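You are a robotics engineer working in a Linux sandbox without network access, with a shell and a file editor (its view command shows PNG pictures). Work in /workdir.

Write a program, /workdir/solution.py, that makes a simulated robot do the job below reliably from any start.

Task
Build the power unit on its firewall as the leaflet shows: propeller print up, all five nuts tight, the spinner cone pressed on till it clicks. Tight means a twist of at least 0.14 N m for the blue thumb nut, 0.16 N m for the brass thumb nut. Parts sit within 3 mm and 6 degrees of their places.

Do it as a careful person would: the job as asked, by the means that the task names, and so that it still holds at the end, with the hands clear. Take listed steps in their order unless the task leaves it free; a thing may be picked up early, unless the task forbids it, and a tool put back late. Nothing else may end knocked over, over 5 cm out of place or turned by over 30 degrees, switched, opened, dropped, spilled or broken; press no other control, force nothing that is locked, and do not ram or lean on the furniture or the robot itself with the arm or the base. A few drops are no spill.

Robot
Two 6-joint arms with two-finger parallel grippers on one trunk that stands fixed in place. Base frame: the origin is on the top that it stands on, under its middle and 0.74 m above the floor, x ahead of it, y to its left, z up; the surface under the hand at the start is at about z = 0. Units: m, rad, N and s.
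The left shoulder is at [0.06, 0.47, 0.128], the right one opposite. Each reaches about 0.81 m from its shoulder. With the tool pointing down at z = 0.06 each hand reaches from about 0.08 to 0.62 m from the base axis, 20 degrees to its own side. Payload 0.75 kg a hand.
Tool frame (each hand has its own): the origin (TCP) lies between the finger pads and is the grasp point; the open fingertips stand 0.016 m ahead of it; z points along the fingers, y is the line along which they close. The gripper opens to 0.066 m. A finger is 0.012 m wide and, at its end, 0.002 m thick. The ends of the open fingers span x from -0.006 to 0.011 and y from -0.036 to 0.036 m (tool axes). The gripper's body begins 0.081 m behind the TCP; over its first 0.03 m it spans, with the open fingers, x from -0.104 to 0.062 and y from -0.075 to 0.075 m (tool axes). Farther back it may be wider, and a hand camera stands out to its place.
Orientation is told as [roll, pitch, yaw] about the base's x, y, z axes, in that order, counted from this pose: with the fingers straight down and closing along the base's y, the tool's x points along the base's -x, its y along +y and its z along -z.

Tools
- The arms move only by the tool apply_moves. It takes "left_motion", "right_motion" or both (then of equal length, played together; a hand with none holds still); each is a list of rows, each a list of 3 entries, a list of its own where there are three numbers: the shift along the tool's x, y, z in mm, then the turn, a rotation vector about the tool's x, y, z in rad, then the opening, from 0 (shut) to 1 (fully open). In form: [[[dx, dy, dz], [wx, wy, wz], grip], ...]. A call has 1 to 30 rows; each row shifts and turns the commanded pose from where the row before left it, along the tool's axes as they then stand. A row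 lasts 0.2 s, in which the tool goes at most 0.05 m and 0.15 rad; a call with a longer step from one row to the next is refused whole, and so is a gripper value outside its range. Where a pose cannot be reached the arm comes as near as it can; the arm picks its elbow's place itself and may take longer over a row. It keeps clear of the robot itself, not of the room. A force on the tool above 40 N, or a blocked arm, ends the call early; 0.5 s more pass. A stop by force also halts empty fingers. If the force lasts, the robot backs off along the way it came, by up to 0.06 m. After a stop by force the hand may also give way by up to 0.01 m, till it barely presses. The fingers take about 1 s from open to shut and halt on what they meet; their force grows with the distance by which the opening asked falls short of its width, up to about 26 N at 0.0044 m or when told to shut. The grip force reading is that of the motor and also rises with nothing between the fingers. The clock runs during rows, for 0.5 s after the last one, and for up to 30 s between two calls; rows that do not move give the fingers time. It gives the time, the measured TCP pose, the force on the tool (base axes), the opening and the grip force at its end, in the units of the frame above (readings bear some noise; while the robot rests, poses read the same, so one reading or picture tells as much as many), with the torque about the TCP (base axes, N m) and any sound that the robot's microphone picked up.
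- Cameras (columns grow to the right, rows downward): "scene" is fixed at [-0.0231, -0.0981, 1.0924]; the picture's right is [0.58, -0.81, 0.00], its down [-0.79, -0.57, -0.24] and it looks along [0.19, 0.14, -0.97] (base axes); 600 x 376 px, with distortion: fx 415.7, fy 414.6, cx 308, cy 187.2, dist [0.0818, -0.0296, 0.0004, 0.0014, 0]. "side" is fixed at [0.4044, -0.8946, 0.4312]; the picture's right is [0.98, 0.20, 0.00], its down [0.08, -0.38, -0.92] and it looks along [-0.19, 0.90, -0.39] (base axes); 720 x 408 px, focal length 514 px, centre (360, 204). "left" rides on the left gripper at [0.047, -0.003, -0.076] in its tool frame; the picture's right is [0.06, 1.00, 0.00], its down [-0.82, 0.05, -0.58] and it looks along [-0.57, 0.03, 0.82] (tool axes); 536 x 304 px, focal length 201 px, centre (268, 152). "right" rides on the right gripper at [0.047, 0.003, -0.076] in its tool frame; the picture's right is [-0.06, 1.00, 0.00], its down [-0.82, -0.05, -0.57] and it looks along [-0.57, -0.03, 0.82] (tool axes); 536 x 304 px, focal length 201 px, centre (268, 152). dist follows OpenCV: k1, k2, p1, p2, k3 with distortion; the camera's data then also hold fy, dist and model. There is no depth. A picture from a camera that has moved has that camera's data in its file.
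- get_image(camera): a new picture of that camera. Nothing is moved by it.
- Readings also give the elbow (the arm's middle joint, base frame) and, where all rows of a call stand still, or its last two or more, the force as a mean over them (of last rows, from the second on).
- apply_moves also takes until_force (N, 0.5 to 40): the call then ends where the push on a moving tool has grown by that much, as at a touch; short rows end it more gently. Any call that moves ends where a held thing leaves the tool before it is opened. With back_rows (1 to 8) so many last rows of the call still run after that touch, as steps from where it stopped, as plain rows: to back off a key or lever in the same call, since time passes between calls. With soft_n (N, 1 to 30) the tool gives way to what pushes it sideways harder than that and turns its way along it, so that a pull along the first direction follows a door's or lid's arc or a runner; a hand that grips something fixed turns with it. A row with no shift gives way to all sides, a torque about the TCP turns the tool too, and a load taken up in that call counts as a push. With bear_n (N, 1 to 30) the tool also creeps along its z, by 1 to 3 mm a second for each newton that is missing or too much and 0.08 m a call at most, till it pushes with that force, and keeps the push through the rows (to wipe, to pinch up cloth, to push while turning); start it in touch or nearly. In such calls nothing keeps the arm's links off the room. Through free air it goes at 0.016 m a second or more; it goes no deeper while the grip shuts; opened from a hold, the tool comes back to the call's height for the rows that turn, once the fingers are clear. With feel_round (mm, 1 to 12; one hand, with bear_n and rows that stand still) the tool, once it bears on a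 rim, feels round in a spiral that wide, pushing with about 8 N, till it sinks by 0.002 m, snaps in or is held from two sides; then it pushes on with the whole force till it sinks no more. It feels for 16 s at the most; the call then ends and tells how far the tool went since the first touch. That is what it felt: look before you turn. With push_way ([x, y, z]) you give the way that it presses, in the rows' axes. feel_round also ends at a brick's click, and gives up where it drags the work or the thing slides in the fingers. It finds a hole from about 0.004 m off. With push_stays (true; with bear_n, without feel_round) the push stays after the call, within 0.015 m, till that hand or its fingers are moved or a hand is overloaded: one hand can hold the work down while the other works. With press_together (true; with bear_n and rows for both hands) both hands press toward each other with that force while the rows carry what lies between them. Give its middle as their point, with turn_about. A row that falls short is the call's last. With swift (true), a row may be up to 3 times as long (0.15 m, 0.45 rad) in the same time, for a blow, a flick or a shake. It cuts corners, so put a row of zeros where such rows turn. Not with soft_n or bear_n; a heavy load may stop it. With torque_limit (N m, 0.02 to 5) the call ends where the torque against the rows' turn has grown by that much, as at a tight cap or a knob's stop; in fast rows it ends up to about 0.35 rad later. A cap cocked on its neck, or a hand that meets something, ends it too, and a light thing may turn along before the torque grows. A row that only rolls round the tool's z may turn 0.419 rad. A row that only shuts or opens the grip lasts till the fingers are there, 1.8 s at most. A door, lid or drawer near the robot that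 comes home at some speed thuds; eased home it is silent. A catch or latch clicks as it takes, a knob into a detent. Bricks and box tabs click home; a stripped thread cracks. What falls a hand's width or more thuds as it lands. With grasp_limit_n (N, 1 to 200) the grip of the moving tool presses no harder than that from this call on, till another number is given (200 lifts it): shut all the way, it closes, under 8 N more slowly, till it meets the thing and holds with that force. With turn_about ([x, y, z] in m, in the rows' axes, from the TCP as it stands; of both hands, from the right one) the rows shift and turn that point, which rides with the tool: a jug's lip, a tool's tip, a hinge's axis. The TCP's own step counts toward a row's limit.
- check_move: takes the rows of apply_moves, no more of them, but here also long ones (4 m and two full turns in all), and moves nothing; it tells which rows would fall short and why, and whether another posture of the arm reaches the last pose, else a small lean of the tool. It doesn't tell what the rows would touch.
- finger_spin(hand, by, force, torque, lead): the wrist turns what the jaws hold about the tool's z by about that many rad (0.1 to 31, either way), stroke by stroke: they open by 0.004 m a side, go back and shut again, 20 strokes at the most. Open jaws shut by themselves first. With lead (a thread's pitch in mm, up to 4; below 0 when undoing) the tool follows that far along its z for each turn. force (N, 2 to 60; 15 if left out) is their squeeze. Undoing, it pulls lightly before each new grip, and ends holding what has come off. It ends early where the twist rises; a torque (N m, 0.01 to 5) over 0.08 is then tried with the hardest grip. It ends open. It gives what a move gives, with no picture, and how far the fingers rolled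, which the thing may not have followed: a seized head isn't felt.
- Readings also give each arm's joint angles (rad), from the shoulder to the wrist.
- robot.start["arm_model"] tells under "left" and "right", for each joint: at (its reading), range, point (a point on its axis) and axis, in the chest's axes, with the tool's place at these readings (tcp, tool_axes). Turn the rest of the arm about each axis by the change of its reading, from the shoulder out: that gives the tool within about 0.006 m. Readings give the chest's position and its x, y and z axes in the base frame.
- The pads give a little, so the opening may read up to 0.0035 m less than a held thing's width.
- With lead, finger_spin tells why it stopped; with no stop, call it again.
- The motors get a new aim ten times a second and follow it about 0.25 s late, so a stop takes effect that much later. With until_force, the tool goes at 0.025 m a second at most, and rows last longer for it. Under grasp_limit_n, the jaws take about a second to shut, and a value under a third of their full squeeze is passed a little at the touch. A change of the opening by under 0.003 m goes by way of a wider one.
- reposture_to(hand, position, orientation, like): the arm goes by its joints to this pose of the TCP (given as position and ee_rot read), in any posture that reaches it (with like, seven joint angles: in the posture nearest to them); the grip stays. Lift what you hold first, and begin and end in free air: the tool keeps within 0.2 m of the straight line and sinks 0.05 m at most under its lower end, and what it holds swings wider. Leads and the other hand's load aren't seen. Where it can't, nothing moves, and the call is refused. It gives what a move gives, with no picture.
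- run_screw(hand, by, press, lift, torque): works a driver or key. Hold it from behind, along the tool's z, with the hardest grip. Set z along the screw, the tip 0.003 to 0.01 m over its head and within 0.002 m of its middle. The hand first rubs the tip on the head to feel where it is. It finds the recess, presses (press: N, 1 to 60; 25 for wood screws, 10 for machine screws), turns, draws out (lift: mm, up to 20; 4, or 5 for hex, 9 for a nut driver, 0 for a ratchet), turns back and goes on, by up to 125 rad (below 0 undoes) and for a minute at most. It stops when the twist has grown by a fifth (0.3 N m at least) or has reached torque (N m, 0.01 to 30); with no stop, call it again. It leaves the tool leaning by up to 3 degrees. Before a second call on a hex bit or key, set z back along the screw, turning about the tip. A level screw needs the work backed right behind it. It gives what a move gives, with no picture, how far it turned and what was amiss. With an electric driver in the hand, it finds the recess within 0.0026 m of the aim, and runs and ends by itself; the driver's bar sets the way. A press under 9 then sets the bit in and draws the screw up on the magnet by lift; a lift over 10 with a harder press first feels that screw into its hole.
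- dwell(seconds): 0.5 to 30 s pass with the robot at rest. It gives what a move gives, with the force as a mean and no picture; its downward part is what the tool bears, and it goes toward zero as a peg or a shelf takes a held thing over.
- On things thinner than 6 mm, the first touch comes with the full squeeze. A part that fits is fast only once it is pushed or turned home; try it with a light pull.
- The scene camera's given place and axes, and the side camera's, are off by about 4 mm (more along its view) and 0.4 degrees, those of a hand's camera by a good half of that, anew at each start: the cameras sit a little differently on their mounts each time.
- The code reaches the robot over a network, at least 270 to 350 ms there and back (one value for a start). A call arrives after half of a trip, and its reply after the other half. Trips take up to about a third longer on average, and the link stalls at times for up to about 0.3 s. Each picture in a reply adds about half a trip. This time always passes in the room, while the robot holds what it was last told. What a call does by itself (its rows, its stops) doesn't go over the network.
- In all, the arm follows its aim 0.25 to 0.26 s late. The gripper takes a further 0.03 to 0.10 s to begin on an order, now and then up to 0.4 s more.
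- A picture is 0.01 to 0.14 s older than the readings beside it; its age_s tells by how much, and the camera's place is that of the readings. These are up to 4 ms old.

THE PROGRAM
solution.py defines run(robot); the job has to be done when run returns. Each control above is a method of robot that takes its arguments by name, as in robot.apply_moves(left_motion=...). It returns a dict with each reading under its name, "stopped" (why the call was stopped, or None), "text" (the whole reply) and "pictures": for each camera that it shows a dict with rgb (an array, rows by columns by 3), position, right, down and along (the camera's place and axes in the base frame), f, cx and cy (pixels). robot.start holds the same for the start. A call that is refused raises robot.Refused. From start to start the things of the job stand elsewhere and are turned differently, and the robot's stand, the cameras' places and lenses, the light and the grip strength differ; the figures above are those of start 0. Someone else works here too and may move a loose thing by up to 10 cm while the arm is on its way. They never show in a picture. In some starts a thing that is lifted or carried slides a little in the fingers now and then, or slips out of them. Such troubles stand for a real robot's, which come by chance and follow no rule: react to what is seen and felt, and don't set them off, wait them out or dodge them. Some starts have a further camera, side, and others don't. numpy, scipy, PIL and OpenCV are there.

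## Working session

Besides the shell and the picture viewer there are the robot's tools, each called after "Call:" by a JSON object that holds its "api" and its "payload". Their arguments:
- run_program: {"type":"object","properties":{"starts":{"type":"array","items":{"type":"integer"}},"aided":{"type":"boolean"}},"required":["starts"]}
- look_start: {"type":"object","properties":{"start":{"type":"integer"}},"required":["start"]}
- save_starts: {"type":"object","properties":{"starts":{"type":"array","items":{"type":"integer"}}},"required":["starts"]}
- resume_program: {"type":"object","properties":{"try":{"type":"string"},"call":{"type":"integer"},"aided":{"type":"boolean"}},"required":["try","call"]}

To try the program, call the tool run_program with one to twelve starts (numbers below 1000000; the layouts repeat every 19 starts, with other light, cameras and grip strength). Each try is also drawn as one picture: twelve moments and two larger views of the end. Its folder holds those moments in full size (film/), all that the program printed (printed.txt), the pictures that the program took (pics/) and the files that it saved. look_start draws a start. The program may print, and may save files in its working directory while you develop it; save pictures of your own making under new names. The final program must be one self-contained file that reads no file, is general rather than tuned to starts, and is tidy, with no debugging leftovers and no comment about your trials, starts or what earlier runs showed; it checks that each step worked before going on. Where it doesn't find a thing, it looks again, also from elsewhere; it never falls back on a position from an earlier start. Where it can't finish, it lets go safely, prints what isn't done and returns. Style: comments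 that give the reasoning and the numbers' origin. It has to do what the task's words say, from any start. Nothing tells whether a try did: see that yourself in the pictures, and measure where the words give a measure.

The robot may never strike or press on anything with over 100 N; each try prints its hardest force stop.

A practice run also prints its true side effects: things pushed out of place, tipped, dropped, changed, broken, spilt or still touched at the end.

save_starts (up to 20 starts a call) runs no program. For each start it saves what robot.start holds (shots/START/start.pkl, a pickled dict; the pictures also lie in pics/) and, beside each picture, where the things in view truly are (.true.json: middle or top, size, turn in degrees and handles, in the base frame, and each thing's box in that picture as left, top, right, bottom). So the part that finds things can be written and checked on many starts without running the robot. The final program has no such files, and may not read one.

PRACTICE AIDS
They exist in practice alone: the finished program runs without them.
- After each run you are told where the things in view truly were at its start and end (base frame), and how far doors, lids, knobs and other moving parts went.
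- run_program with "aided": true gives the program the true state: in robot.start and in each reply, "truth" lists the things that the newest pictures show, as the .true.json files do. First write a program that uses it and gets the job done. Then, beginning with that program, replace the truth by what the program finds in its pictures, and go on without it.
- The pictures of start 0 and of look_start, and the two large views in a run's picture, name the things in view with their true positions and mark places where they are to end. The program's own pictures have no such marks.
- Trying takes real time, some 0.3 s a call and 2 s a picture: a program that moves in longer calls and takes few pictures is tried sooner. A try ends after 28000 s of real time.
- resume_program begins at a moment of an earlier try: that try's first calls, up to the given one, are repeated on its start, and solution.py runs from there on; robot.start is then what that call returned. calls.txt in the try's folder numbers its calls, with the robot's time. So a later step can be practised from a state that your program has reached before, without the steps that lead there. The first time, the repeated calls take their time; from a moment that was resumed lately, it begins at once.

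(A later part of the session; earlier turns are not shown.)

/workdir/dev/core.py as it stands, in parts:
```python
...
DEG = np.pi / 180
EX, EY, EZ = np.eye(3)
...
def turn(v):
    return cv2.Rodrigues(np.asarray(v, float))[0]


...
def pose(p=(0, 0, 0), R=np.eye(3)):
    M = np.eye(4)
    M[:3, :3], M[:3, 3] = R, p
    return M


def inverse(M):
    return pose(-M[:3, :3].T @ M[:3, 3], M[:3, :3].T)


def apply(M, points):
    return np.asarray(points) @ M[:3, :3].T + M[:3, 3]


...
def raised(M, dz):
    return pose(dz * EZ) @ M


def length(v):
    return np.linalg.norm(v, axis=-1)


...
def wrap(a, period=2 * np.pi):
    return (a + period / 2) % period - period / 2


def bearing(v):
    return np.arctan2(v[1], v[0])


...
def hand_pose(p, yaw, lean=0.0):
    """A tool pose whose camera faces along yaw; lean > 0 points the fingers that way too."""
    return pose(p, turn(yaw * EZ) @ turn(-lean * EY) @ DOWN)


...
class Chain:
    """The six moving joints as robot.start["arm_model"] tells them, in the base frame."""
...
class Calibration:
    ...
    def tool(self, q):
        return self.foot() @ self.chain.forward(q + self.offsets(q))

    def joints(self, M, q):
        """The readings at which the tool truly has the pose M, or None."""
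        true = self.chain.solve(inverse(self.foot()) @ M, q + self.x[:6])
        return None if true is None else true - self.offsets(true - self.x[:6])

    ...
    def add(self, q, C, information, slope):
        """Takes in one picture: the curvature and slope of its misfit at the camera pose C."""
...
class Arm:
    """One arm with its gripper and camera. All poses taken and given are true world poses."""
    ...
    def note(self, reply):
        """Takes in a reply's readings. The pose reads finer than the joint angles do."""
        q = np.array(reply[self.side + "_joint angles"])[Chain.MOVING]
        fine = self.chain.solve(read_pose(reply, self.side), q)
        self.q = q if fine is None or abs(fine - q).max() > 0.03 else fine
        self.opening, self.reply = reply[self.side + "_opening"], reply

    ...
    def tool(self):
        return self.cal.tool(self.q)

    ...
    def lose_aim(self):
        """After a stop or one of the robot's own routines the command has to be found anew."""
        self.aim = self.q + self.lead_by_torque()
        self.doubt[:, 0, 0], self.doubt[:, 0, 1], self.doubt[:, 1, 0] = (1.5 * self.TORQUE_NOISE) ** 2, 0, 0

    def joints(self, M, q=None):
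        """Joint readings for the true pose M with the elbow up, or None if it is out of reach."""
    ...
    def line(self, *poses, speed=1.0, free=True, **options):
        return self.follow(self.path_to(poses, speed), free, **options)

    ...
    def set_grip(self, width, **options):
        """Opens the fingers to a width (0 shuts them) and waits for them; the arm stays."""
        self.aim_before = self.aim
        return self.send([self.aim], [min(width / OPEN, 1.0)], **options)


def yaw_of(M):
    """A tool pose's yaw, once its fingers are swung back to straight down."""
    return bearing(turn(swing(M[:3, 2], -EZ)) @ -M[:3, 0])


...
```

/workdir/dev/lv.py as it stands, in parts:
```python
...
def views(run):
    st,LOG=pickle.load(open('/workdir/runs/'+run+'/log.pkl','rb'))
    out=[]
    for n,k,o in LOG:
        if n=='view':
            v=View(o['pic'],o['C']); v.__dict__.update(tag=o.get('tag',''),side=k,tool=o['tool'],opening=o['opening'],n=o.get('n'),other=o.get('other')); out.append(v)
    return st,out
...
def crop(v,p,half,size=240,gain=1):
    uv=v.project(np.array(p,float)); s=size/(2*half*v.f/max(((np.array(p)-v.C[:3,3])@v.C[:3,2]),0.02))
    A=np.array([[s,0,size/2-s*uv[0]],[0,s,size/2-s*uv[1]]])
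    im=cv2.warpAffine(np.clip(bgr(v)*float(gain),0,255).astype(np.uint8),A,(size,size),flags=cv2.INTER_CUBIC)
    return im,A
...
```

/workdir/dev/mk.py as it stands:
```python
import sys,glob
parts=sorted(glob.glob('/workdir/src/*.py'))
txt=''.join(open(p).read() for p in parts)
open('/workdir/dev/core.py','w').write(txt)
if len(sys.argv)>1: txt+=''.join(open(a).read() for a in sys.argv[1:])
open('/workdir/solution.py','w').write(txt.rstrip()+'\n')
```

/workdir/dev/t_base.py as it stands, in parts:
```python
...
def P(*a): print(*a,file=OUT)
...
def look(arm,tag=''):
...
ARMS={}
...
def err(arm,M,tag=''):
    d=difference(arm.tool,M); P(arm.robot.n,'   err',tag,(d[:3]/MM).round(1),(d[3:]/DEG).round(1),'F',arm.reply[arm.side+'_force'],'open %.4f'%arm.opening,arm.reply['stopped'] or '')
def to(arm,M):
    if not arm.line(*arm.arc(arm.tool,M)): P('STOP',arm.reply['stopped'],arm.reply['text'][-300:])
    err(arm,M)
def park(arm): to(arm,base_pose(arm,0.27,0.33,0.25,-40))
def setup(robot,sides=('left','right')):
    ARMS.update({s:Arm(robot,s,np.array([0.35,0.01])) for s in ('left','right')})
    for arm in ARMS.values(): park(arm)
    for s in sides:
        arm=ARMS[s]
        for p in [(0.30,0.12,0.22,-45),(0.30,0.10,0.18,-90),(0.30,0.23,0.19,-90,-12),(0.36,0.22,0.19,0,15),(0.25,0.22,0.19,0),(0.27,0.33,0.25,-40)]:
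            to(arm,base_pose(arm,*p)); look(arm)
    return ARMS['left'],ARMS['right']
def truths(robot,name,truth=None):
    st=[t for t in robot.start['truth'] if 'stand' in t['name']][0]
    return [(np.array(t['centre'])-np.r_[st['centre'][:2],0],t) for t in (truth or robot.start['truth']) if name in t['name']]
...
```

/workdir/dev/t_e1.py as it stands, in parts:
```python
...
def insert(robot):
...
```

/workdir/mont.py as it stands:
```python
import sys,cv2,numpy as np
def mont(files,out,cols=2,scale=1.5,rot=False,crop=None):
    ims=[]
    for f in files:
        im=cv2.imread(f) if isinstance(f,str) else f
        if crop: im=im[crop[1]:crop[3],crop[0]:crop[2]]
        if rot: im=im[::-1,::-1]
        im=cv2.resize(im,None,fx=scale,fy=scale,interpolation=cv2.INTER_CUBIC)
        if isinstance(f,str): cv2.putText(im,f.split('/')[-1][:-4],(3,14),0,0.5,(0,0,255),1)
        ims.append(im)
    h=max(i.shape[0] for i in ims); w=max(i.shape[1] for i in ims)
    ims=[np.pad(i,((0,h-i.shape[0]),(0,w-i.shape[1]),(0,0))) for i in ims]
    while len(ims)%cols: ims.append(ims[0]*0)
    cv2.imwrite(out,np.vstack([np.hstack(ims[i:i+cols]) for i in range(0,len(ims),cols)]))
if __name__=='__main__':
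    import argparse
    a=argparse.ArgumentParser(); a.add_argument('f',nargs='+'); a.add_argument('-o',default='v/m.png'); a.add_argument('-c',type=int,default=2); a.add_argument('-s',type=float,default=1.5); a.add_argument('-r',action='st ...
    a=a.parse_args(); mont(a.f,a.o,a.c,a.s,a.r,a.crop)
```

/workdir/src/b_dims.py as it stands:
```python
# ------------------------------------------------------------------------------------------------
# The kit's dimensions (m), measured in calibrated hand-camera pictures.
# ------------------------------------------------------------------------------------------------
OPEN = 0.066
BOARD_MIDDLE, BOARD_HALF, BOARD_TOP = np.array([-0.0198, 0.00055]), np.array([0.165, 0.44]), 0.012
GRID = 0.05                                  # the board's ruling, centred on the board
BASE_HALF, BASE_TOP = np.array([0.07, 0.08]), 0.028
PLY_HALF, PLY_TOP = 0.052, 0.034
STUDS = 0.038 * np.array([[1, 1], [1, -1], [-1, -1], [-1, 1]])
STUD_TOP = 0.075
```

View /workdir/v/m.png

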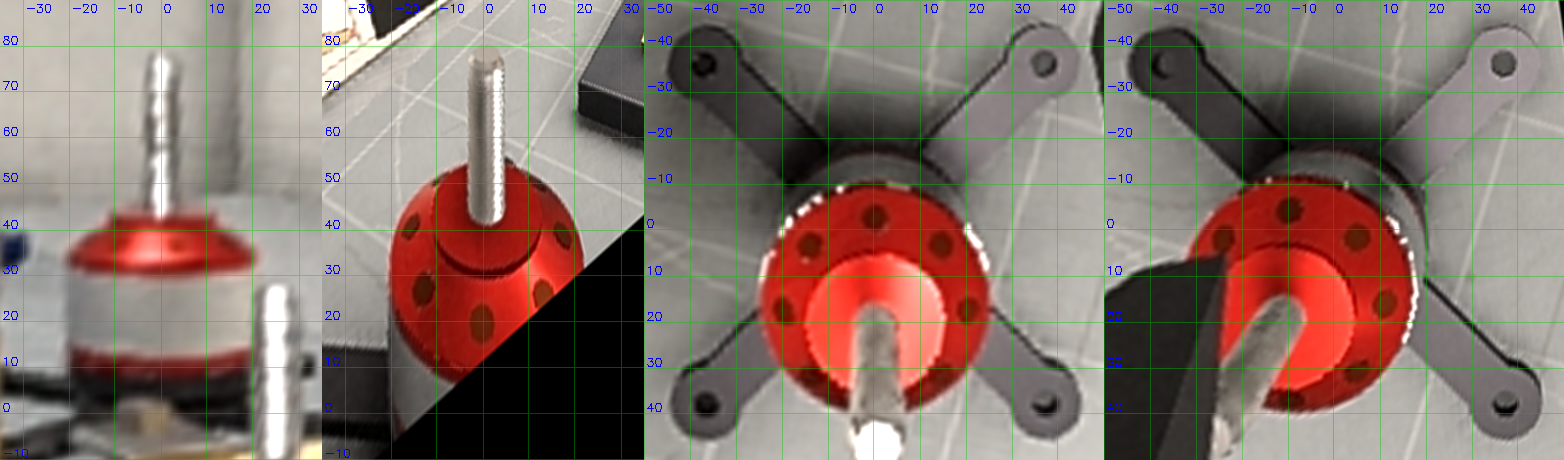

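View /workdir/v/m2.png

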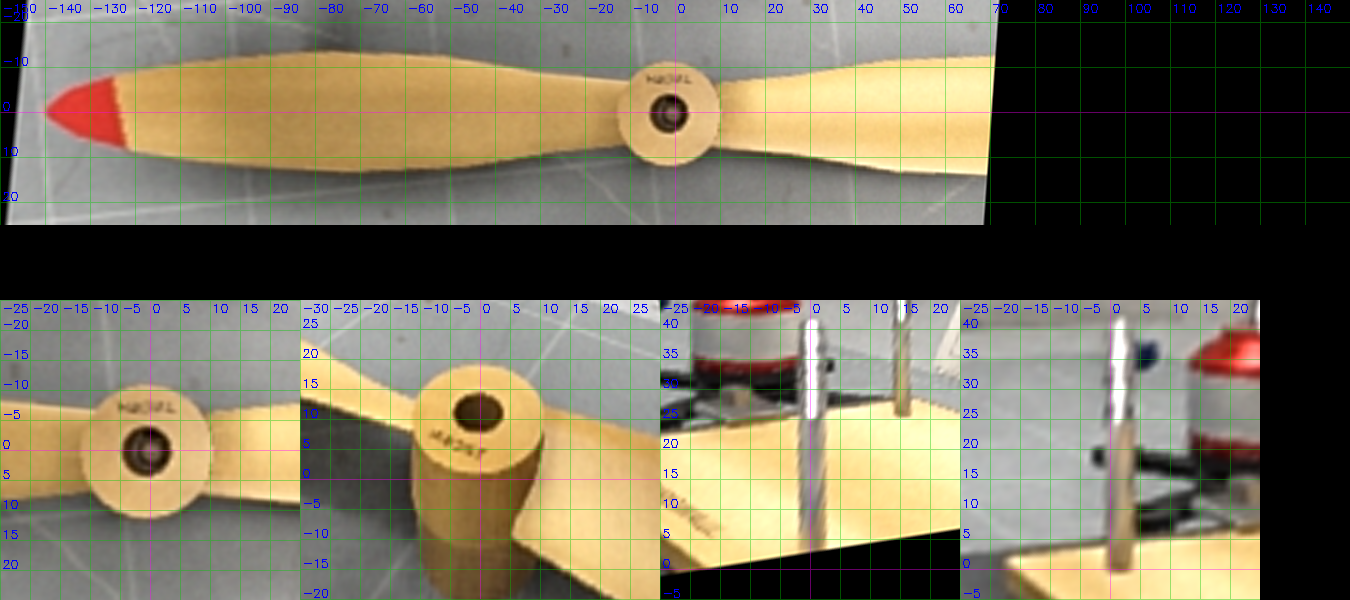

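```bash
cd /workdir && sed -i 's/^STUDS = 0.038 /STUDS = 0.0372 /' src/b_dims.py && cat >> dev/t_base.py <<'EOF'
def save(robot,name,extra=None):
    for a in ARMS.values(): a.robot=None
    pickle.dump(({s:a.__dict__ for s,a in ARMS.items()},robot.n,robot.start,robot.truth,extra),open('ck_%s.pkl'%name,'wb')) if 0 else None
    st={s:dict(q=a.q,aim=a.aim,drag=a.drag,doubt=a.doubt,grip=a.grip,cal={k:v for k,v in a.cal.__dict__.items() if k!='chain'}) for s,a in ARMS.items()}
    pickle.dump((st,robot.n,robot.start,robot.truth,extra),open('ck_%s.pkl'%name,'wb'))
    for a in ARMS.values(): a.robot=robot
    P('CHECKPOINT',name,robot.n)
def load(robot,path):
    st,robot.n,start,robot.truth,extra=pickle.load(open('/workdir/runs/'+path,'rb'))
    now=robot.start; robot.start=start
    for s in st:
        a=ARMS[s]=Arm(robot,s,np.zeros(2)); a.cal.__dict__.update(st[s].pop('cal')); a.__dict__.update(st[s])
        if s+'_position' in now: a.note(now)
    return ARMS['left'],ARMS['right'],extra
def brief(r):
    return ' | '.join(l for l in r['text'].split('\n') if not l.startswith(('left_','right_','chest','left joints','right joints')))
EOF
cat > dev/t_e3.py <<'EOF'
PAD=np.array([0.003,0,0.016])
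def grip_pose(tip,yaw,lean=0):
    return hand_pose(tip,yaw,lean)@pose(-PAD)
def now(robot,name,p):
    c=truths(robot,name,robot.truth)
    return min(c,key=lambda c:length(c[0][:2]-p[:2])) if c else None
def pick(arm,name,p,t,tipz,width,yaw=None):
    robot=arm.robot
    for k in range(3):
        y=bearing(p-arm.shoulder) if yaw is None else yaw(t)
        foot=t['foot_top_z'][0]; top=t['foot_top_z'][1]
        G=grip_pose([*p[:2],foot+tipz],y)
        up=raised(G,top+0.02-foot-tipz)
        if k==0:
            to(arm,raised(up,max(0,0.17-up[2,3]) if arm.joints(raised(up,max(0,0.17-up[2,3]))) is not None else 0.02)); arm.set_grip(width)
        arm.line(up); look(arm,'pre '+name)
        n=now(robot,name,p) or (p,t)
        moved=length(n[0]-p)>0.002; p,t=n
        if not moved: break
    arm.line(raised(G,0.008)); arm.line(G); err(arm,G,'grasp')
    arm.set_grip(0); err(arm,G,'shut')
    H=inverse(arm.tool)@pose([*p[:2],foot],turn(t['yaw']*DEG*EZ)); H[1,3]=0; P('held',name,H[:3,3]*1e3,'force',arm.reply[arm.side+'_grasp_force'])
    arm.line(raised(G,0.03)); arm.line(raised(G,0.16-foot)) if arm.joints(raised(G,0.16-foot)) is not None else arm.line(raised(G,0.1-foot)); look(arm,'lift '+name)
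    return H
def onto(arm,name,H,xy,top,seat,yaw=None,part_yaw=None,release=0.03):
    robot=arm.robot
    if part_yaw is not None: yaw=part_yaw-bearing((hand_pose([0,0,0],0)@H)[:3,0])
    if yaw is None: yaw=bearing(np.r_[xy,0]-arm.shoulder)
    def at(z):
        M=hand_pose([0,0,0],yaw); M[:3,3]=np.r_[xy,z]-M[:3,:3]@H[:3,3]; return M
    to(arm,at(top+0.025)); look(arm,'over '+name)
    for z in (0.012,0.007,0.004):
        arm.line(at(top+z)); err(arm,at(top+z),'z%.3f'%z)
    look(arm,'near '+name)
    if seat is None: return at
    for z in (max(top-0.008,seat),seat):
        arm.line(at(z),speed=0.15,free=False); err(arm,at(z),'z%.3f'%z)
        if arm.tool[2,3]-at(z)[2,3]>0.005:
            look(arm,'stuck '+name)
            r=robot.apply_moves(**{arm.side+'_motion':[[[0,0,0],[0,0,0],0]]*3},bear_n=4,feel_round=4); arm.note(r); arm.lose_aim(); P(brief(r)); err(arm,at(z),'felt')
    look(arm,'in '+name)
    if release:
        arm.set_grip(release); arm.line(raised(arm.tool,top+0.035-arm.tool[2,3])); look(arm,'after '+name)
        P(name,now(robot,name,np.r_[xy,0]))
    return at
def spin(arm,name,xy,**k):
    r=arm.robot.finger_spin(hand=arm.side,**k); arm.note(r); arm.lose_aim(); arm.grip=arm.opening/OPEN
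    P('spin',k,brief(r),'open',arm.opening,'tip',apply(arm.tool,PAD)*1e3,'yaw',yaw_of(arm.tool)/DEG); look(arm,'spun'); P(now(arm.robot,name,np.r_[xy,0]))
def go(robot):
    L,R=setup(robot)
    save(robot,'cal')
    free=list(STUDS); cur=L
    def choose(p):
        nonlocal cur
        arm=min((L,R),key=lambda a:length((p-a.shoulder)[:2]))
        if arm is not cur: cur.line(raised(cur.tool,0.03)); park(cur)
        cur=arm; return arm
    for p,t in sorted(truths(robot,'spacer'),key=lambda c:-c[0][1]):
        arm=choose(p); H=pick(arm,'spacer',p,t,0.011,0.035)
        i=int(np.argmax([s[1]*(1 if arm is L else -1) for s in free])); onto(arm,'spacer',H,free.pop(i),0.075,0.034)
    save(robot,'spacers')
    p,t=truths(robot,'electric')[0]; arm=choose(p)
    want=bearing(-arm.shoulder); out=bearing(p-arm.shoulder)
    H=pick(arm,'electric',p,t,0.022,0.062,lambda t:out+wrap(t['yaw']*DEG-out,np.pi/2))
    rel=bearing((hand_pose([0,0,0],0)@H)[:3,0])
    onto(arm,'electric',H,np.zeros(2),0.075,0.059,yaw=want+wrap(-rel-want,np.pi/2),release=0.06)
    arm.line(raised(arm.tool,0.07)); look(arm,'motor'); save(robot,'motor')
    p,t=truths(robot,'blue')[0]; arm=choose(p)
    H=pick(arm,'blue',p,t,0.004,0.04); xy=STUDS[3]
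    at=onto(arm,'blue',H,xy,0.075,None); save(robot,'nut',(H,xy))
    r=robot.apply_moves(**{arm.side+'_motion':[[[0,0,0],[0,0,0],0]]*5},bear_n=4); arm.note(r); arm.lose_aim(); P(brief(r)); err(arm,at(0.075),'borne'); look(arm,'borne'); P(now(robot,'blue',np.r_[xy,0]))
    spin(arm,'blue',xy,by=6.3,lead=1.0)
    spin(arm,'blue',xy,by=12.6,lead=1.0,torque=0.2)
EOF
python3 - <<'EOF'
import json,glob
for s in (3,8,11,14):
    T=json.load(open(glob.glob(f'/workdir/shots/{s}/pics/*scene*.true.json')[0]))['things']
    print(s,[(t['name'].split()[-2][:4]+t['name'].split()[-1][:3],t['centre'][:2]) for t in T if t['name'].split()[-1] in('spacer','motor','nut','cone','stand')])
EOF
python3 dev/mk.py dev/t_base.py dev/t_e3.py && python3 -c "import solution"
```

```text
3 [('motospa', [0.146, 0.159]), ('motospa', [0.297, 0.387]), ('motospa', [0.167, 0.265]), ('motospa', [0.428, 0.323]), ('elecmot', [0.177, -0.007]), ('thumnut', [0.356, 0.124]), ('thumnut', [0.274, 0.184]), ('thumnut', [0.232, 0.357]), ('thumnut', [0.467, 0.175]), ('thumnut', [0.262, -0.269]), ('spincon', [0.217, -0.426]), ('firesta', [0.327, -0.01])]
8 [('motospa', [0.201, 0.383]), ('motospa', [0.148, 0.279]), ('motospa', [0.206, 0.277]), ('motospa', [0.2, 0.008]), ('elecmot', [0.411, 0.201]), ('thumnut', [0.411, 0.396]), ('thumnut', [0.272, 0.358]), ('thumnut', [0.193, 0.103]), ('thumnut', [0.282, 0.204]), ('thumnut', [0.341, -0.246]), ('spincon', [0.193, -0.432]), ('firesta', [0.327, -0.01])]
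11 [('motospa', [0.388, 0.216]), ('motospa', [0.165, 0.268]), ('motospa', [0.369, 0.375]), ('motospa', [0.246, 0.367]), ('elecmot', [0.468, 0.46]), ('thumnut', [0.24, 0.183]), ('thumnut', [0.276, 0.233]), ('thumnut', [0.513, 0.35]), ('thumnut', [0.219, 0.416]), ('thumnut', [0.24, -0.241]), ('spincon', [0.322, -0.312]), ('firesta', [0.327, 0.04])]
14 [('motospa', [0.216, 0.139]), ('motospa', [0.29, 0.386]), ('motospa', [0.196, -0.067]), ('motospa', [0.306, 0.174]), ('elecmot', [0.231, 0.031]), ('thumnut', [0.209, 0.2]), ('thumnut', [0.347, 0.233]), ('thumnut', [0.473, 0.399]), ('thumnut', [0.396, 0.18]), ('thumnut', [0.357, -0.217]), ('spincon', [0.276, -0.445]), ('firesta', [0.377, -0.01])]
```

Call:
{"api": "run_program", "payload": {"starts": [3,8], "aided": true}}

```text
start 3: the program ran to its end; ended at 145 s after 80 calls; force stops 0; side effects: power spacer is still touched; picture: runs/007_start3/film.png
truly, at the start (base frame, m): motor spacer middle [0.146, 0.159, 0.025], turned -66.0 degrees; motor spacer middle [0.297, 0.387, 0.025], turned -163.0 degrees; motor spacer middle [0.167, 0.265, 0.025], turned 176.0 degrees; motor spacer middle [0.428, 0.323, 0.025], turned -157.0 degrees; electric motor middle [0.177, -0.007, 0.051], turned 11.0 degrees; spinner backplate middle [0.217, -0.16, 0.024], turned -90.0 degrees; wooden propeller middle [0.397, -0.27, 0.028], turned -84.0 degrees; propeller washer middle [0.217, -0.245, 0.024], turned -90.0 degrees; blue thumb nut middle [0.356, 0.124, 0.018], turned -73.0 degrees; blue thumb nut middle [0.274, 0.184, 0.018], turned 8.0 degrees; blue thumb nut middle [0.232, 0.357, 0.018], turned -74.0 degrees; blue thumb nut middle [0.467, 0.175, 0.018], turned -70.0 degrees; brass thumb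 nut middle [0.262, -0.269, 0.018], turned 96.0 degrees; spinner cone middle [0.217, -0.426, 0.04], turned -127.0 degrees; firewall stand middle [0.327, -0.01, 0.044], turned -90.0 degrees; power unit project board middle [0.307, -0.01, 0.014], turned -90.0 degrees
truly, at the end (base frame, m): motor spacer middle [0.146, 0.159, 0.025], turned -66.0 degrees; motor spacer middle [0.364, 0.027, 0.047], turned 159.0 degrees; motor spacer middle [0.164, 0.265, 0.174], turned 176.0 degrees; motor spacer middle [0.29, 0.027, 0.047], turned 162.0 degrees; electric motor middle [0.177, -0.007, 0.051], turned 11.0 degrees; spinner backplate middle [0.217, -0.16, 0.024], turned -90.0 degrees; wooden propeller middle [0.397, -0.27, 0.028], turned -84.0 degrees; propeller washer middle [0.217, -0.245, 0.024], turned -90.0 degrees; blue thumb nut middle [0.356, 0.124, 0.018], turned -73.0 degrees; blue thumb nut middle [0.274, 0.184, 0.018], turned 8.0 degrees; blue thumb nut middle [0.232, 0.357, 0.018], turned -74.0 degrees; blue thumb nut middle [0.467, 0.175, 0.018], turned -70.0 degrees; brass thumb nut middle [0.262, -0.269, 0.018], turned 96.0 degrees; spinner cone middle [0.217, -0.426, 0.04], turned -127.0 degrees; firewall stand middle [0.327, -0.01, 0.044], turned -90.0 degrees; power unit project board middle [0.307, -0.01, 0.014], turned -90.0 degrees
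CRASH

start 8: the program ran to its end; ended at 147 s after 80 calls; force stops 0; side effects: power spacer is still touched; picture: runs/007_start8/film.png
truly, at the start (base frame, m): motor spacer middle [0.201, 0.383, 0.025], turned 170.0 degrees; motor spacer middle [0.148, 0.279, 0.025], turned -151.0 degrees; motor spacer middle [0.206, 0.277, 0.025], turned 85.0 degrees; motor spacer middle [0.2, 0.008, 0.025], turned 157.0 degrees; electric motor middle [0.411, 0.201, 0.051], turned -74.0 degrees; spinner backplate middle [0.217, -0.16, 0.024], turned -90.0 degrees; wooden propeller middle [0.397, -0.27, 0.028], turned -84.0 degrees; propeller washer middle [0.217, -0.245, 0.024], turned -90.0 degrees; blue thumb nut middle [0.411, 0.396, 0.018], turned -55.0 degrees; blue thumb nut middle [0.272, 0.358, 0.018], turned -152.0 degrees; blue thumb nut middle [0.193, 0.103, 0.018], turned 91.0 degrees; blue thumb nut middle [0.282, 0.204, 0.018], turned -101.0 degrees; brass thumb nut middle [0.341, -0.246, 0.018], turned 99.0 degrees; spinner cone middle [0.193, -0.432, 0.04], turned -13.0 degrees; firewall stand middle [0.327, -0.01, 0.044], turned -90.0 degrees; power unit project board middle [0.307, -0.01, 0.014], turned -90.0 degrees
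truly, at the end (base frame, m): motor spacer middle [0.364, 0.026, 0.047], turned 146.0 degrees; motor spacer middle [0.29, 0.028, 0.047], turned -147.0 degrees; motor spacer middle [0.204, 0.275, 0.173], turned 84.0 degrees; motor spacer middle [0.2, 0.008, 0.025], turned 157.0 degrees; electric motor middle [0.411, 0.201, 0.051], turned -74.0 degrees; spinner backplate middle [0.217, -0.16, 0.024], turned -90.0 degrees; wooden propeller middle [0.397, -0.27, 0.028], turned -84.0 degrees; propeller washer middle [0.217, -0.245, 0.024], turned -90.0 degrees; blue thumb nut middle [0.411, 0.396, 0.018], turned -55.0 degrees; blue thumb nut middle [0.272, 0.358, 0.018], turned -152.0 degrees; blue thumb nut middle [0.193, 0.103, 0.018], turned 91.0 degrees; blue thumb nut middle [0.282, 0.204, 0.018], turned -101.0 degrees; brass thumb nut middle [0.341, -0.246, 0.018], turned 99.0 degrees; spinner cone middle [0.193, -0.432, 0.04], turned -13.0 degrees; firewall stand middle [0.327, -0.01, 0.044], turned -90.0 degrees; power unit project board middle [0.307, -0.01, 0.014], turned -90.0 degrees
CRASH
```

```bash
cd /workdir && tail -3 runs/007_start3/out.txt; python3 - <<'EOF'
import sys,json,glob; sys.path.insert(0,'/workdir/dev')
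from lv import *
class R: pass
seen=set()
for s in range(19):
    st=pickle.load(open(f'shots/{s}/start.pkl','rb')); r=R(); r.start=st
    T=json.load(open(glob.glob(f'/workdir/shots/{s}/pics/*scene*.true.json')[0]))['things']
    c=[t['centre'] for t in T if 'stand' in t['name']][0]
    key=(tuple(c[:2]),tuple(np.round(Chain(st,'left').points[1],3)))
    if key in seen: continue
    seen.add(key); out=[]
    for side in ('left','right'):
        a=Arm(r,side,np.array(c)); row=[]
        for p in [np.r_[x,0.075+0.004+0.006] for x in STUDS]+[np.array([0,0,0.137+0.004+0.006])]:
            ls=[]
            for el in (0.32,0.5):
              for lean in range(0,60):
                q=a.joints(hand_pose(p,bearing(p-a.shoulder),lean*DEG)@pose([-0.003,0,-0.016]))
                if q is not None and q[2]>el: break
              ls.append(lean)
            row.append('%d/%d'%tuple(ls))
        out.append(' '.join(row))
    print(s,key[0],np.array(key[1]),' L:',out[0],'  R:',out[1])
EOF
```

```text
    raise Trouble(f"the {self.side} arm can't follow a path")
<run_path>.Trouble: the left arm can't follow a path

0 (0.327, -0.01) [0.06 0.47 0.13]  L: 0/0 7/8 0/0 0/0 0/1   R: 2/4 0/0 0/0 0/0 0/0
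1 (0.377, 0.04) [0.06 0.47 0.13]  L: 0/0 3/5 0/0 0/0 0/0   R: 20/22 4/6 0/0 10/12 12/14
5 (0.377, -0.06) [0.06 0.47 0.13]  L: 8/10 24/26 15/17 0/0 17/18   R: 0/1 0/0 0/0 0/0 0/0
10 (0.327, 0.04) [0.06 0.47 0.13]  L: 0/0 0/0 0/0 0/0 0/0   R: 13/15 0/0 0/0 5/7 6/8
13 (0.377, 0.09) [0.06 0.47 0.13]  L: 0/0 0/0 0/0 0/0 0/0   R: 31/33 15/16 5/6 22/24 23/25
14 (0.377, -0.01) [0.06 0.47 0.13]  L: 0/0 14/15 4/5 0/0 6/8   R: 9/11 0/0 0/0 0/1 2/3
```

```bash
cd /workdir && python3 - <<'EOF'
s=open('dev/t_e3.py').read()
s=s.replace("def pick(arm,name,p,t,tipz,width,yaw=None):","""def need(arm,p,el=0.6):
    for lean in range(0,50):
        q=arm.joints(grip_pose(p,bearing(p-arm.shoulder),lean*DEG))
        if q is not None and q[2]>el: return lean*DEG
def pick(arm,name,p,t,tipz,width,yaw=None,lean=0):""")
s=s.replace("G=grip_pose([*p[:2],foot+tipz],y)","G=grip_pose([*p[:2],foot+tipz],y,lean); arm.lean=lean")
s=s.replace("M=hand_pose([0,0,0],yaw); M[:3,3]","M=hand_pose([0,0,0],yaw,arm.lean); M[:3,3]")
s=s.replace("""arm=choose(p); H=pick(arm,'spacer',p,t,0.011,0.035)
        i=int(np.argmax([s[1]*(1 if arm is L else -1) for s in free])); onto(arm,'spacer',H,free.pop(i),0.075,0.034)""",
"""arm=choose(p); xy=free.pop(int(np.argmax([s[1]*(1 if arm is L else -1) for s in free])))
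        H=pick(arm,'spacer',p,t,0.011,0.035,lean=need(arm,np.r_[xy,0.13])); onto(arm,'spacer',H,xy,0.075,0.034)""")
s=s.replace("wrap(t['yaw']*DEG-out,np.pi/2))","wrap(t['yaw']*DEG-out,np.pi/2))")
s=s.replace("    to(arm,at(top+0.025))","    to(arm,at(top+0.022))")
open('dev/t_e3.py','w').write(s)
EOF
python3 dev/mk.py dev/t_base.py dev/t_e3.py && python3 -c "import solution"
```

```text
(no output)
```

Call:
{"api": "run_program", "payload": {"starts": [3,8], "aided": true}}

```text
start 3: the program ran to its end; ended at 344 s after 164 calls; force stops 0; side effects: power nut is still touched; picture: runs/008_start3/film.png
truly, at the start (base frame, m): motor spacer middle [0.146, 0.159, 0.025], turned -66.0 degrees; motor spacer middle [0.297, 0.387, 0.025], turned -163.0 degrees; motor spacer middle [0.167, 0.265, 0.025], turned 176.0 degrees; motor spacer middle [0.428, 0.323, 0.025], turned -157.0 degrees; electric motor middle [0.177, -0.007, 0.051], turned 11.0 degrees; spinner backplate middle [0.217, -0.16, 0.024], turned -90.0 degrees; wooden propeller middle [0.397, -0.27, 0.028], turned -84.0 degrees; propeller washer middle [0.217, -0.245, 0.024], turned -90.0 degrees; blue thumb nut middle [0.356, 0.124, 0.018], turned -73.0 degrees; blue thumb nut middle [0.274, 0.184, 0.018], turned 8.0 degrees; blue thumb nut middle [0.232, 0.357, 0.018], turned -74.0 degrees; blue thumb nut middle [0.467, 0.175, 0.018], turned -70.0 degrees; brass thumb nut middle [0.262, -0.269, 0.018], turned 96.0 degrees; spinner cone middle [0.217, -0.426, 0.04], turned -127.0 degrees; firewall stand middle [0.327, -0.01, 0.044], turned -90.0 degrees; power unit project board middle [0.307, -0.01, 0.014], turned -90.0 degrees
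truly, at the end (base frame, m): motor spacer middle [0.29, -0.048, 0.047], turned -57.0 degrees; motor spacer middle [0.364, 0.027, 0.047], turned 160.0 degrees; motor spacer middle [0.364, -0.048, 0.047], turned -179.0 degrees; motor spacer middle [0.29, 0.026, 0.047], turned 162.0 degrees; electric motor middle [0.326, -0.011, 0.098], turned 0.0 degrees; spinner backplate middle [0.217, -0.16, 0.024], turned -90.0 degrees; wooden propeller middle [0.397, -0.27, 0.028], turned -84.0 degrees; propeller washer middle [0.217, -0.245, 0.024], turned -90.0 degrees; blue thumb nut middle [0.29, 0.027, 0.073], turned 109.0 degrees; blue thumb nut middle [0.274, 0.184, 0.018], turned 8.0 degrees; blue thumb nut middle [0.232, 0.357, 0.018], turned -74.0 degrees; blue thumb nut middle [0.467, 0.175, 0.018], turned -70.0 degrees; brass thumb nut middle [0.262, -0.269, 0.018], turned 96.0 degrees; spinner cone middle [0.217, -0.426, 0.04], turned -127.0 degrees; firewall stand middle [0.327, -0.01, 0.044], turned -90.0 degrees; power unit project board middle [0.307, -0.01, 0.014], turned -90.0 degrees

start 8: the program ran to its end; ended at 388 s after 166 calls; force stops 0; side effects: power motor is still touched; power nut is still touched; picture: runs/008_start8/film.png
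truly, at the start (base frame, m): motor spacer middle [0.201, 0.383, 0.025], turned 170.0 degrees; motor spacer middle [0.148, 0.279, 0.025], turned -151.0 degrees; motor spacer middle [0.206, 0.277, 0.025], turned 85.0 degrees; motor spacer middle [0.2, 0.008, 0.025], turned 157.0 degrees; electric motor middle [0.411, 0.201, 0.051], turned -74.0 degrees; spinner backplate middle [0.217, -0.16, 0.024], turned -90.0 degrees; wooden propeller middle [0.397, -0.27, 0.028], turned -84.0 degrees; propeller washer middle [0.217, -0.245, 0.024], turned -90.0 degrees; blue thumb nut middle [0.411, 0.396, 0.018], turned -55.0 degrees; blue thumb nut middle [0.272, 0.358, 0.018], turned -152.0 degrees; blue thumb nut middle [0.193, 0.103, 0.018], turned 91.0 degrees; blue thumb nut middle [0.282, 0.204, 0.018], turned -101.0 degrees; brass thumb nut middle [0.341, -0.246, 0.018], turned 99.0 degrees; spinner cone middle [0.193, -0.432, 0.04], turned -13.0 degrees; firewall stand middle [0.327, -0.01, 0.044], turned -90.0 degrees; power unit project board middle [0.307, -0.01, 0.014], turned -90.0 degrees
truly, at the end (base frame, m): motor spacer middle [0.364, 0.026, 0.047], turned 147.0 degrees; motor spacer middle [0.29, 0.027, 0.047], turned -148.0 degrees; motor spacer middle [0.365, -0.048, 0.047], turned 90.0 degrees; motor spacer middle [0.29, -0.048, 0.047], turned 164.0 degrees; electric motor middle [0.328, -0.011, 0.098], turned -90.0 degrees; spinner backplate middle [0.217, -0.16, 0.024], turned -90.0 degrees; wooden propeller middle [0.397, -0.27, 0.028], turned -84.0 degrees; propeller washer middle [0.217, -0.245, 0.024], turned -90.0 degrees; blue thumb nut middle [0.29, 0.027, 0.074], turned 51.0 degrees; blue thumb nut middle [0.272, 0.358, 0.018], turned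 -152.0 degrees; blue thumb nut middle [0.193, 0.103, 0.018], turned 90.0 degrees; blue thumb nut middle [0.282, 0.204, 0.018], turned -101.0 degrees; brass thumb nut middle [0.341, -0.246, 0.018], turned 99.0 degrees; spinner cone middle [0.193, -0.432, 0.04], turned -13.0 degrees; firewall stand middle [0.327, -0.01, 0.044], turned -90.0 degrees; power unit project board middle [0.307, -0.01, 0.014], turned -90.0 degrees
```

```bash
cd /workdir; for s in 3 8; do echo == $s; sed -n '/CHECKPOINT spacers/,$p' runs/008_start$s/out.txt | grep -v ' look ' | sed 's/  */ /g' | cut -c1-520; done; grep -c felt runs/008_start*/out.txt
```

```text
== 3
CHECKPOINT spacers 114
116 err [-0.4 2.2 2.2] [-1. -0.3 0. ] F [5.3, -4.7, 2.5] open 0.0297 
117 err [ 0.4 0.3 -2.7] [-0.7 -0.6 -0.1] F [-0.1, 0.5, 2.5] open 0.0660 
122 err grasp [-0.7 0.4 1.2] [ 0.1 -0. -0.1] F [0.3, 1.4, 2.3] open 0.0620 
123 err shut [-0.7 -0.1 -0.6] [ 0.1 0.1 -0.1] F [-1.7, -4.4, 5.0] open 0.0410 
held electric [ 3.12351612 0. 37.43989657] force 33.0
127 err [-1.4 -0.7 -3.9] [-0.1 0.5 0.4] F [-8.5, -12.5, -5.4] open 0.0410 
129 err z0.012 [ 0.3 1.4 -3.7] [-0.1 0.5 0.1] F [0.8, 1.3, 0.9] open 0.0410 
130 err z0.007 [ 0.6 -0.2 -6. ] [-0.4 0.4 0.1] F [7.4, 11.9, 0.1] open 0.0410 
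131 err z0.004 [ 0.6 -0.3 -5.4] [-0.4 0.3 0.2] F [4.3, 8.8, -0.9] open 0.0410 
133 err z0.067 [ 0.5 -0.2 -5.3] [-0.3 0.2 0.1] F [6.6, 11.8, 0.3] open 0.0410 
134 err z0.059 [ 0.4 -0.4 -0.8] [0.2 0. 0.1] F [7.9, 12.7, 5.3] open 0.0410 
electric (array([-0.001, -0.001, 0.098]), {'name': 'electric motor', 'centre': [0.326, -0.011, 0.098], 'size': [0.09, 0.09, 0.078], 'yaw': 0.0, 'tilt': 0, 'foot_top_z': [0.059, 0.137]})
CHECKPOINT motor 140
142 err [ 0.2 -1.2 -2. ] [ 0.9 -0.1 -0.3] F [5.7, 3.2, 2.1] open 0.0600 
143 err [-1.3 -0.8 -4. ] [0.1 0.5 0.2] F [-7.0, 8.5, -3.5] open 0.0297 
148 err grasp [ 0.4 -0.4 0.6] [-0. 0.2 0. ] F [1.5, -1.9, 3.2] open 0.0398 
149 err shut [ 0.3 -0.2 0.2] [0. 0.1 0. ] F [0.3, -0.4, 4.1] open 0.0180 
held blue [ 3.33981933 0. 20.15642513] force 33.0
153 err [ 1.3 -0.4 -1.5] [ 0.3 -0.1 0.3] F [-4.7, 11.6, -1.6] open 0.0180 
155 err z0.012 [ 0.5 -0.5 0.1] [0. 0. 0.1] F [4.9, -9.4, 1.4] open 0.0180 
156 err z0.007 [ 0.2 -0.3 1.9] [ 0. -0.2 -0.1] F [2.7, -3.9, 1.2] open 0.0180 
157 err z0.004 [-0.1 -1.2 -1.5] [-0. -0.1 -0.1] F [-1.3, 2.5, 2.5] open 0.0180 
CHECKPOINT nut 158
t: 276.9
159 err borne [ 0.7 -0.6 -5.9] [ 0.4 -0. -0. ] F [1.1, -2.3, 2.4] open 0.0180 
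(array([-0.037, 0.037, 0.075]), {'name': 'blue thumb nut', 'centre': [0.29, 0.027, 0.075], 'size': [0.02, 0.02, 0.012], 'yaw': -86.0, 'tilt': 2, 'foot_top_z': [0.069, 0.082]})
spin {'by': 6.3, 'lead': 1.0} t: 307.3 | fingers rolled: 3.019 | strokes: 5 | stopped: the arm has no room for the strokes open 0.0185 tip [-34.89353399 35.46717219 72.03432324] yaw 137.5591620962766
(array([-0.037, 0.037, 0.073]), {'name': 'blue thumb nut', 'centre': [0.29, 0.027, 0.073], 'size': [0.02, 0.02, 0.012], 'yaw': 111.0, 'tilt': 0, 'foot_top_z': [0.067, 0.079]})
spin {'by': 12.6, 'lead': 1.0, 'torque': 0.2} t: 343.2 | fingers rolled: 0.052 | strokes: 3 | stopped: the arm has no room for the strokes open 0.0185 tip [-35.62810576 35.30479858 72.33281999] yaw 123.06851823692986
(array([-0.037, 0.037, 0.073]), {'name': 'blue thumb nut', 'centre': [0.29, 0.027, 0.073], 'size': [0.02, 0.02, 0.012], 'yaw': 109.0, 'tilt': 0, 'foot_top_z': [0.067, 0.079]})
== 8
CHECKPOINT spacers 118
119 err [-1.9 0.8 -4. ] [-0.4 1.1 0.1] F [8.6, -7.1, 0.7] open 0.0298 
124 err grasp [ 0.2 -0.1 -0.6] [-0.2 -0.2 -0. ] F [1.2, -1.1, 3.9] open 0.0618 
125 err shut [-0.1 0.2 -1.3] [-0.1 -0.2 -0.1] F [-3.0, 1.6, 5.4] open 0.0410 
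held electric [ 2.90327613 0. 36.67394598] force 31.5
129 err [ 1.2 -0. -1.7] [ 0.8 -0.5 -0. ] F [-3.9, 8.1, -3.8] open 0.0410 
131 err z0.012 [ 0. -1.3 -9.7] [ 1. 0.1 -0.1] F [9.1, -17.3, 1.0] open 0.0410 
132 err z0.007 [ 0.4 -0.4 -14.2] [ 1.1 0.3 -0.2] F [10.9, -19.4, 0.4] open 0.0410 
133 err z0.004 [ 0.3 -0.5 -12.6] [ 1. 0.3 -0.2] F [5.0, -6.6, -5.3] open 0.0410 
135 err z0.067 [ 0.5 -0. -7.1] [ 0.7 0.2 -0.1] F [9.7, -16.8, 0.8] open 0.0410 
136 err z0.059 [ 0.8 -0.1 0.1] [ 0. -0.2 0.1] F [8.5, -13.2, 4.7] open 0.0410 
electric (array([ 0. , -0.001, 0.098]), {'name': 'electric motor', 'centre': [0.327, -0.011, 0.098], 'size': [0.09, 0.09, 0.078], 'yaw': -90.0, 'tilt': 0, 'foot_top_z': [0.059, 0.137]})
CHECKPOINT motor 142
143 err [-2.6 -0.5 1.1] [-1.4 0.4 -0.2] F [10.0, -1.8, 1.4] open 0.0602 
150 err grasp [-1.3 -0.7 -1.4] [0. 0.3 0.2] F [1.3, -0.7, 4.1] open 0.0400 
151 err shut [-1.7 -0.6 -1.7] [0.1 0.4 0.1] F [-0.3, 0.1, 1.9] open 0.0182 
held blue [ 1.44548913 0. 18.32292237] force 31.9
155 err [ 1.5 1.5 -6.7] [ 1.2 -0.1 0.4] F [-5.1, 10.7, -2.1] open 0.0182 
157 err z0.012 [ 1. -0.1 -4.9] [ 0.6 -0.3 0. ] F [4.8, -8.2, 2.0] open 0.0182 
158 err z0.007 [ 1.1 0.1 -2.7] [ 0.4 -0.2 0. ] F [3.4, -5.6, 1.0] open 0.0182 
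159 err z0.004 [-0.1 -1. 0.1] [-0. 0.2 -0. ] F [1.6, -3.6, 0.0] open 0.0182 
CHECKPOINT nut 160
t: 295.0
161 err borne [ 0.6 -1.6 -0.7] [-0.6 -0.2 0.1] F [3.4, -4.7, 12.6] open 0.0182 
(array([-0.037, 0.035, 0.08 ]), {'name': 'blue thumb nut', 'centre': [0.29, 0.025, 0.08], 'size': [0.02, 0.02, 0.012], 'yaw': -99.0, 'tilt': 0, 'foot_top_z': [0.074, 0.087]})
spin {'by': 6.3, 'lead': 1.0} t: 360.0 | fingers rolled: 3.229 | strokes: 5 open 0.0659 tip [-33.31069084 32.27059327 52.56797854] yaw 140.13513808392133
(array([-0.037, 0.037, 0.074]), {'name': 'blue thumb nut', 'centre': [0.29, 0.027, 0.074], 'size': [0.02, 0.02, 0.012], 'yaw': 75.0, 'tilt': 0, 'foot_top_z': [0.068, 0.08]})
spin {'by': 12.6, 'lead': 1.0, 'torque': 0.2} t: 387.7 | fingers rolled: 0.192 | strokes: 3 | stopped: the arm has no room for the strokes open 0.0157 tip [-34.07631098 34.86766758 53.40432192] yaw 140.9612632875877
(array([-0.037, 0.037, 0.074]), {'name': 'blue thumb nut', 'centre': [0.29, 0.027, 0.074], 'size': [0.02, 0.02, 0.012], 'yaw': 51.0, 'tilt': 0, 'foot_top_z': [0.068, 0.08]})
runs/008_start3/out.txt:0
runs/008_start8/out.txt:2
```

```bash
cd /workdir && python3 - <<'EOF'
import sys; sys.path.insert(0,'/workdir/dev')
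from lv import *
ims=[]
for r in ('008_start3','008_start8'):
    st,V=views(r)
    for v in V[-4:]:
        im,A=crop(v,apply(v.tool,[0,0,0.018]),0.06,350,1.5); cv2.putText(im,v.tag,(2,12),0,0.5,(0,0,255)); ims.append(im)
mont(ims,'v/m.png',4,1)
st,LOG=pickle.load(open('runs/008_start3/log.pkl','rb'))
print([o for n,k,o in LOG if n=='finger_spin'][0]['text'])
print({k:v for k,v in [o for n,k,o in LOG if n=='finger_spin'][0].items() if not k.startswith(('left','right','text','truth','chest'))})
EOF
tail -8 runs/008_start3/calls.txt | cut -c1-250; ls runs/008_start3/film
```

```text
t: 307.3
left_position: [0.2869, 0.0263, 0.0905]
left_ee_rot: [0.038, -0.005, 2.391]
left_force: [1.2, -1.8, 0.5]
left_torque: [-0.07, -0.12, 0.03]
left_opening: 0.0185
left_grasp_force: 12.7
left_joint angles: [1.082, 0.534, 0.0, 1.257, 0.038, 1.342, -2.819]
left_elbow: [0.156, 0.2901, 0.356]
right_position: [0.27, -0.3316, 0.2521]
right_ee_rot: [0.011, -0.035, 0.77]
right_force: [2.1, 0.3, 0.2]
right_torque: [0.01, -0.01, 0.01]
right_opening: 0.06
right_grasp_force: 0.1
right_joint angles: [0.569, -0.374, 0.0, 1.868, 0.016, 1.614, -0.201]
right_elbow: [0.015, -0.4991, 0.429]
chest position: [-0.0001, 0.0001, 0.1282]
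chest axes: [[1.0, 0.0, 0.0], [0.0, 1.0, 0.0], [0.0, 0.0, 1.0]]
fingers rolled: 3.019
strokes: 5
stopped: the arm has no room for the strokes
{'stopped': 'the arm has no room for the strokes', 't': 307.3, 'fingers rolled': 3.019, 'strokes': 5, 'pictures': {}}
157 274.6 s apply_moves
158 274.9 s get_image
159 276.9 s apply_moves
160 277.2 s get_image
161 307.3 s finger_spin
162 307.6 s get_image
163 343.2 s finger_spin
164 343.6 s get_image
00_0s.png
01_23s.png
02_47s.png
03_67s.png
04_85s.png
05_108s.png
06_138s.png
07_168s.png
08_198s.png
09_234s.png
10_277s.png
11_344s.png
```

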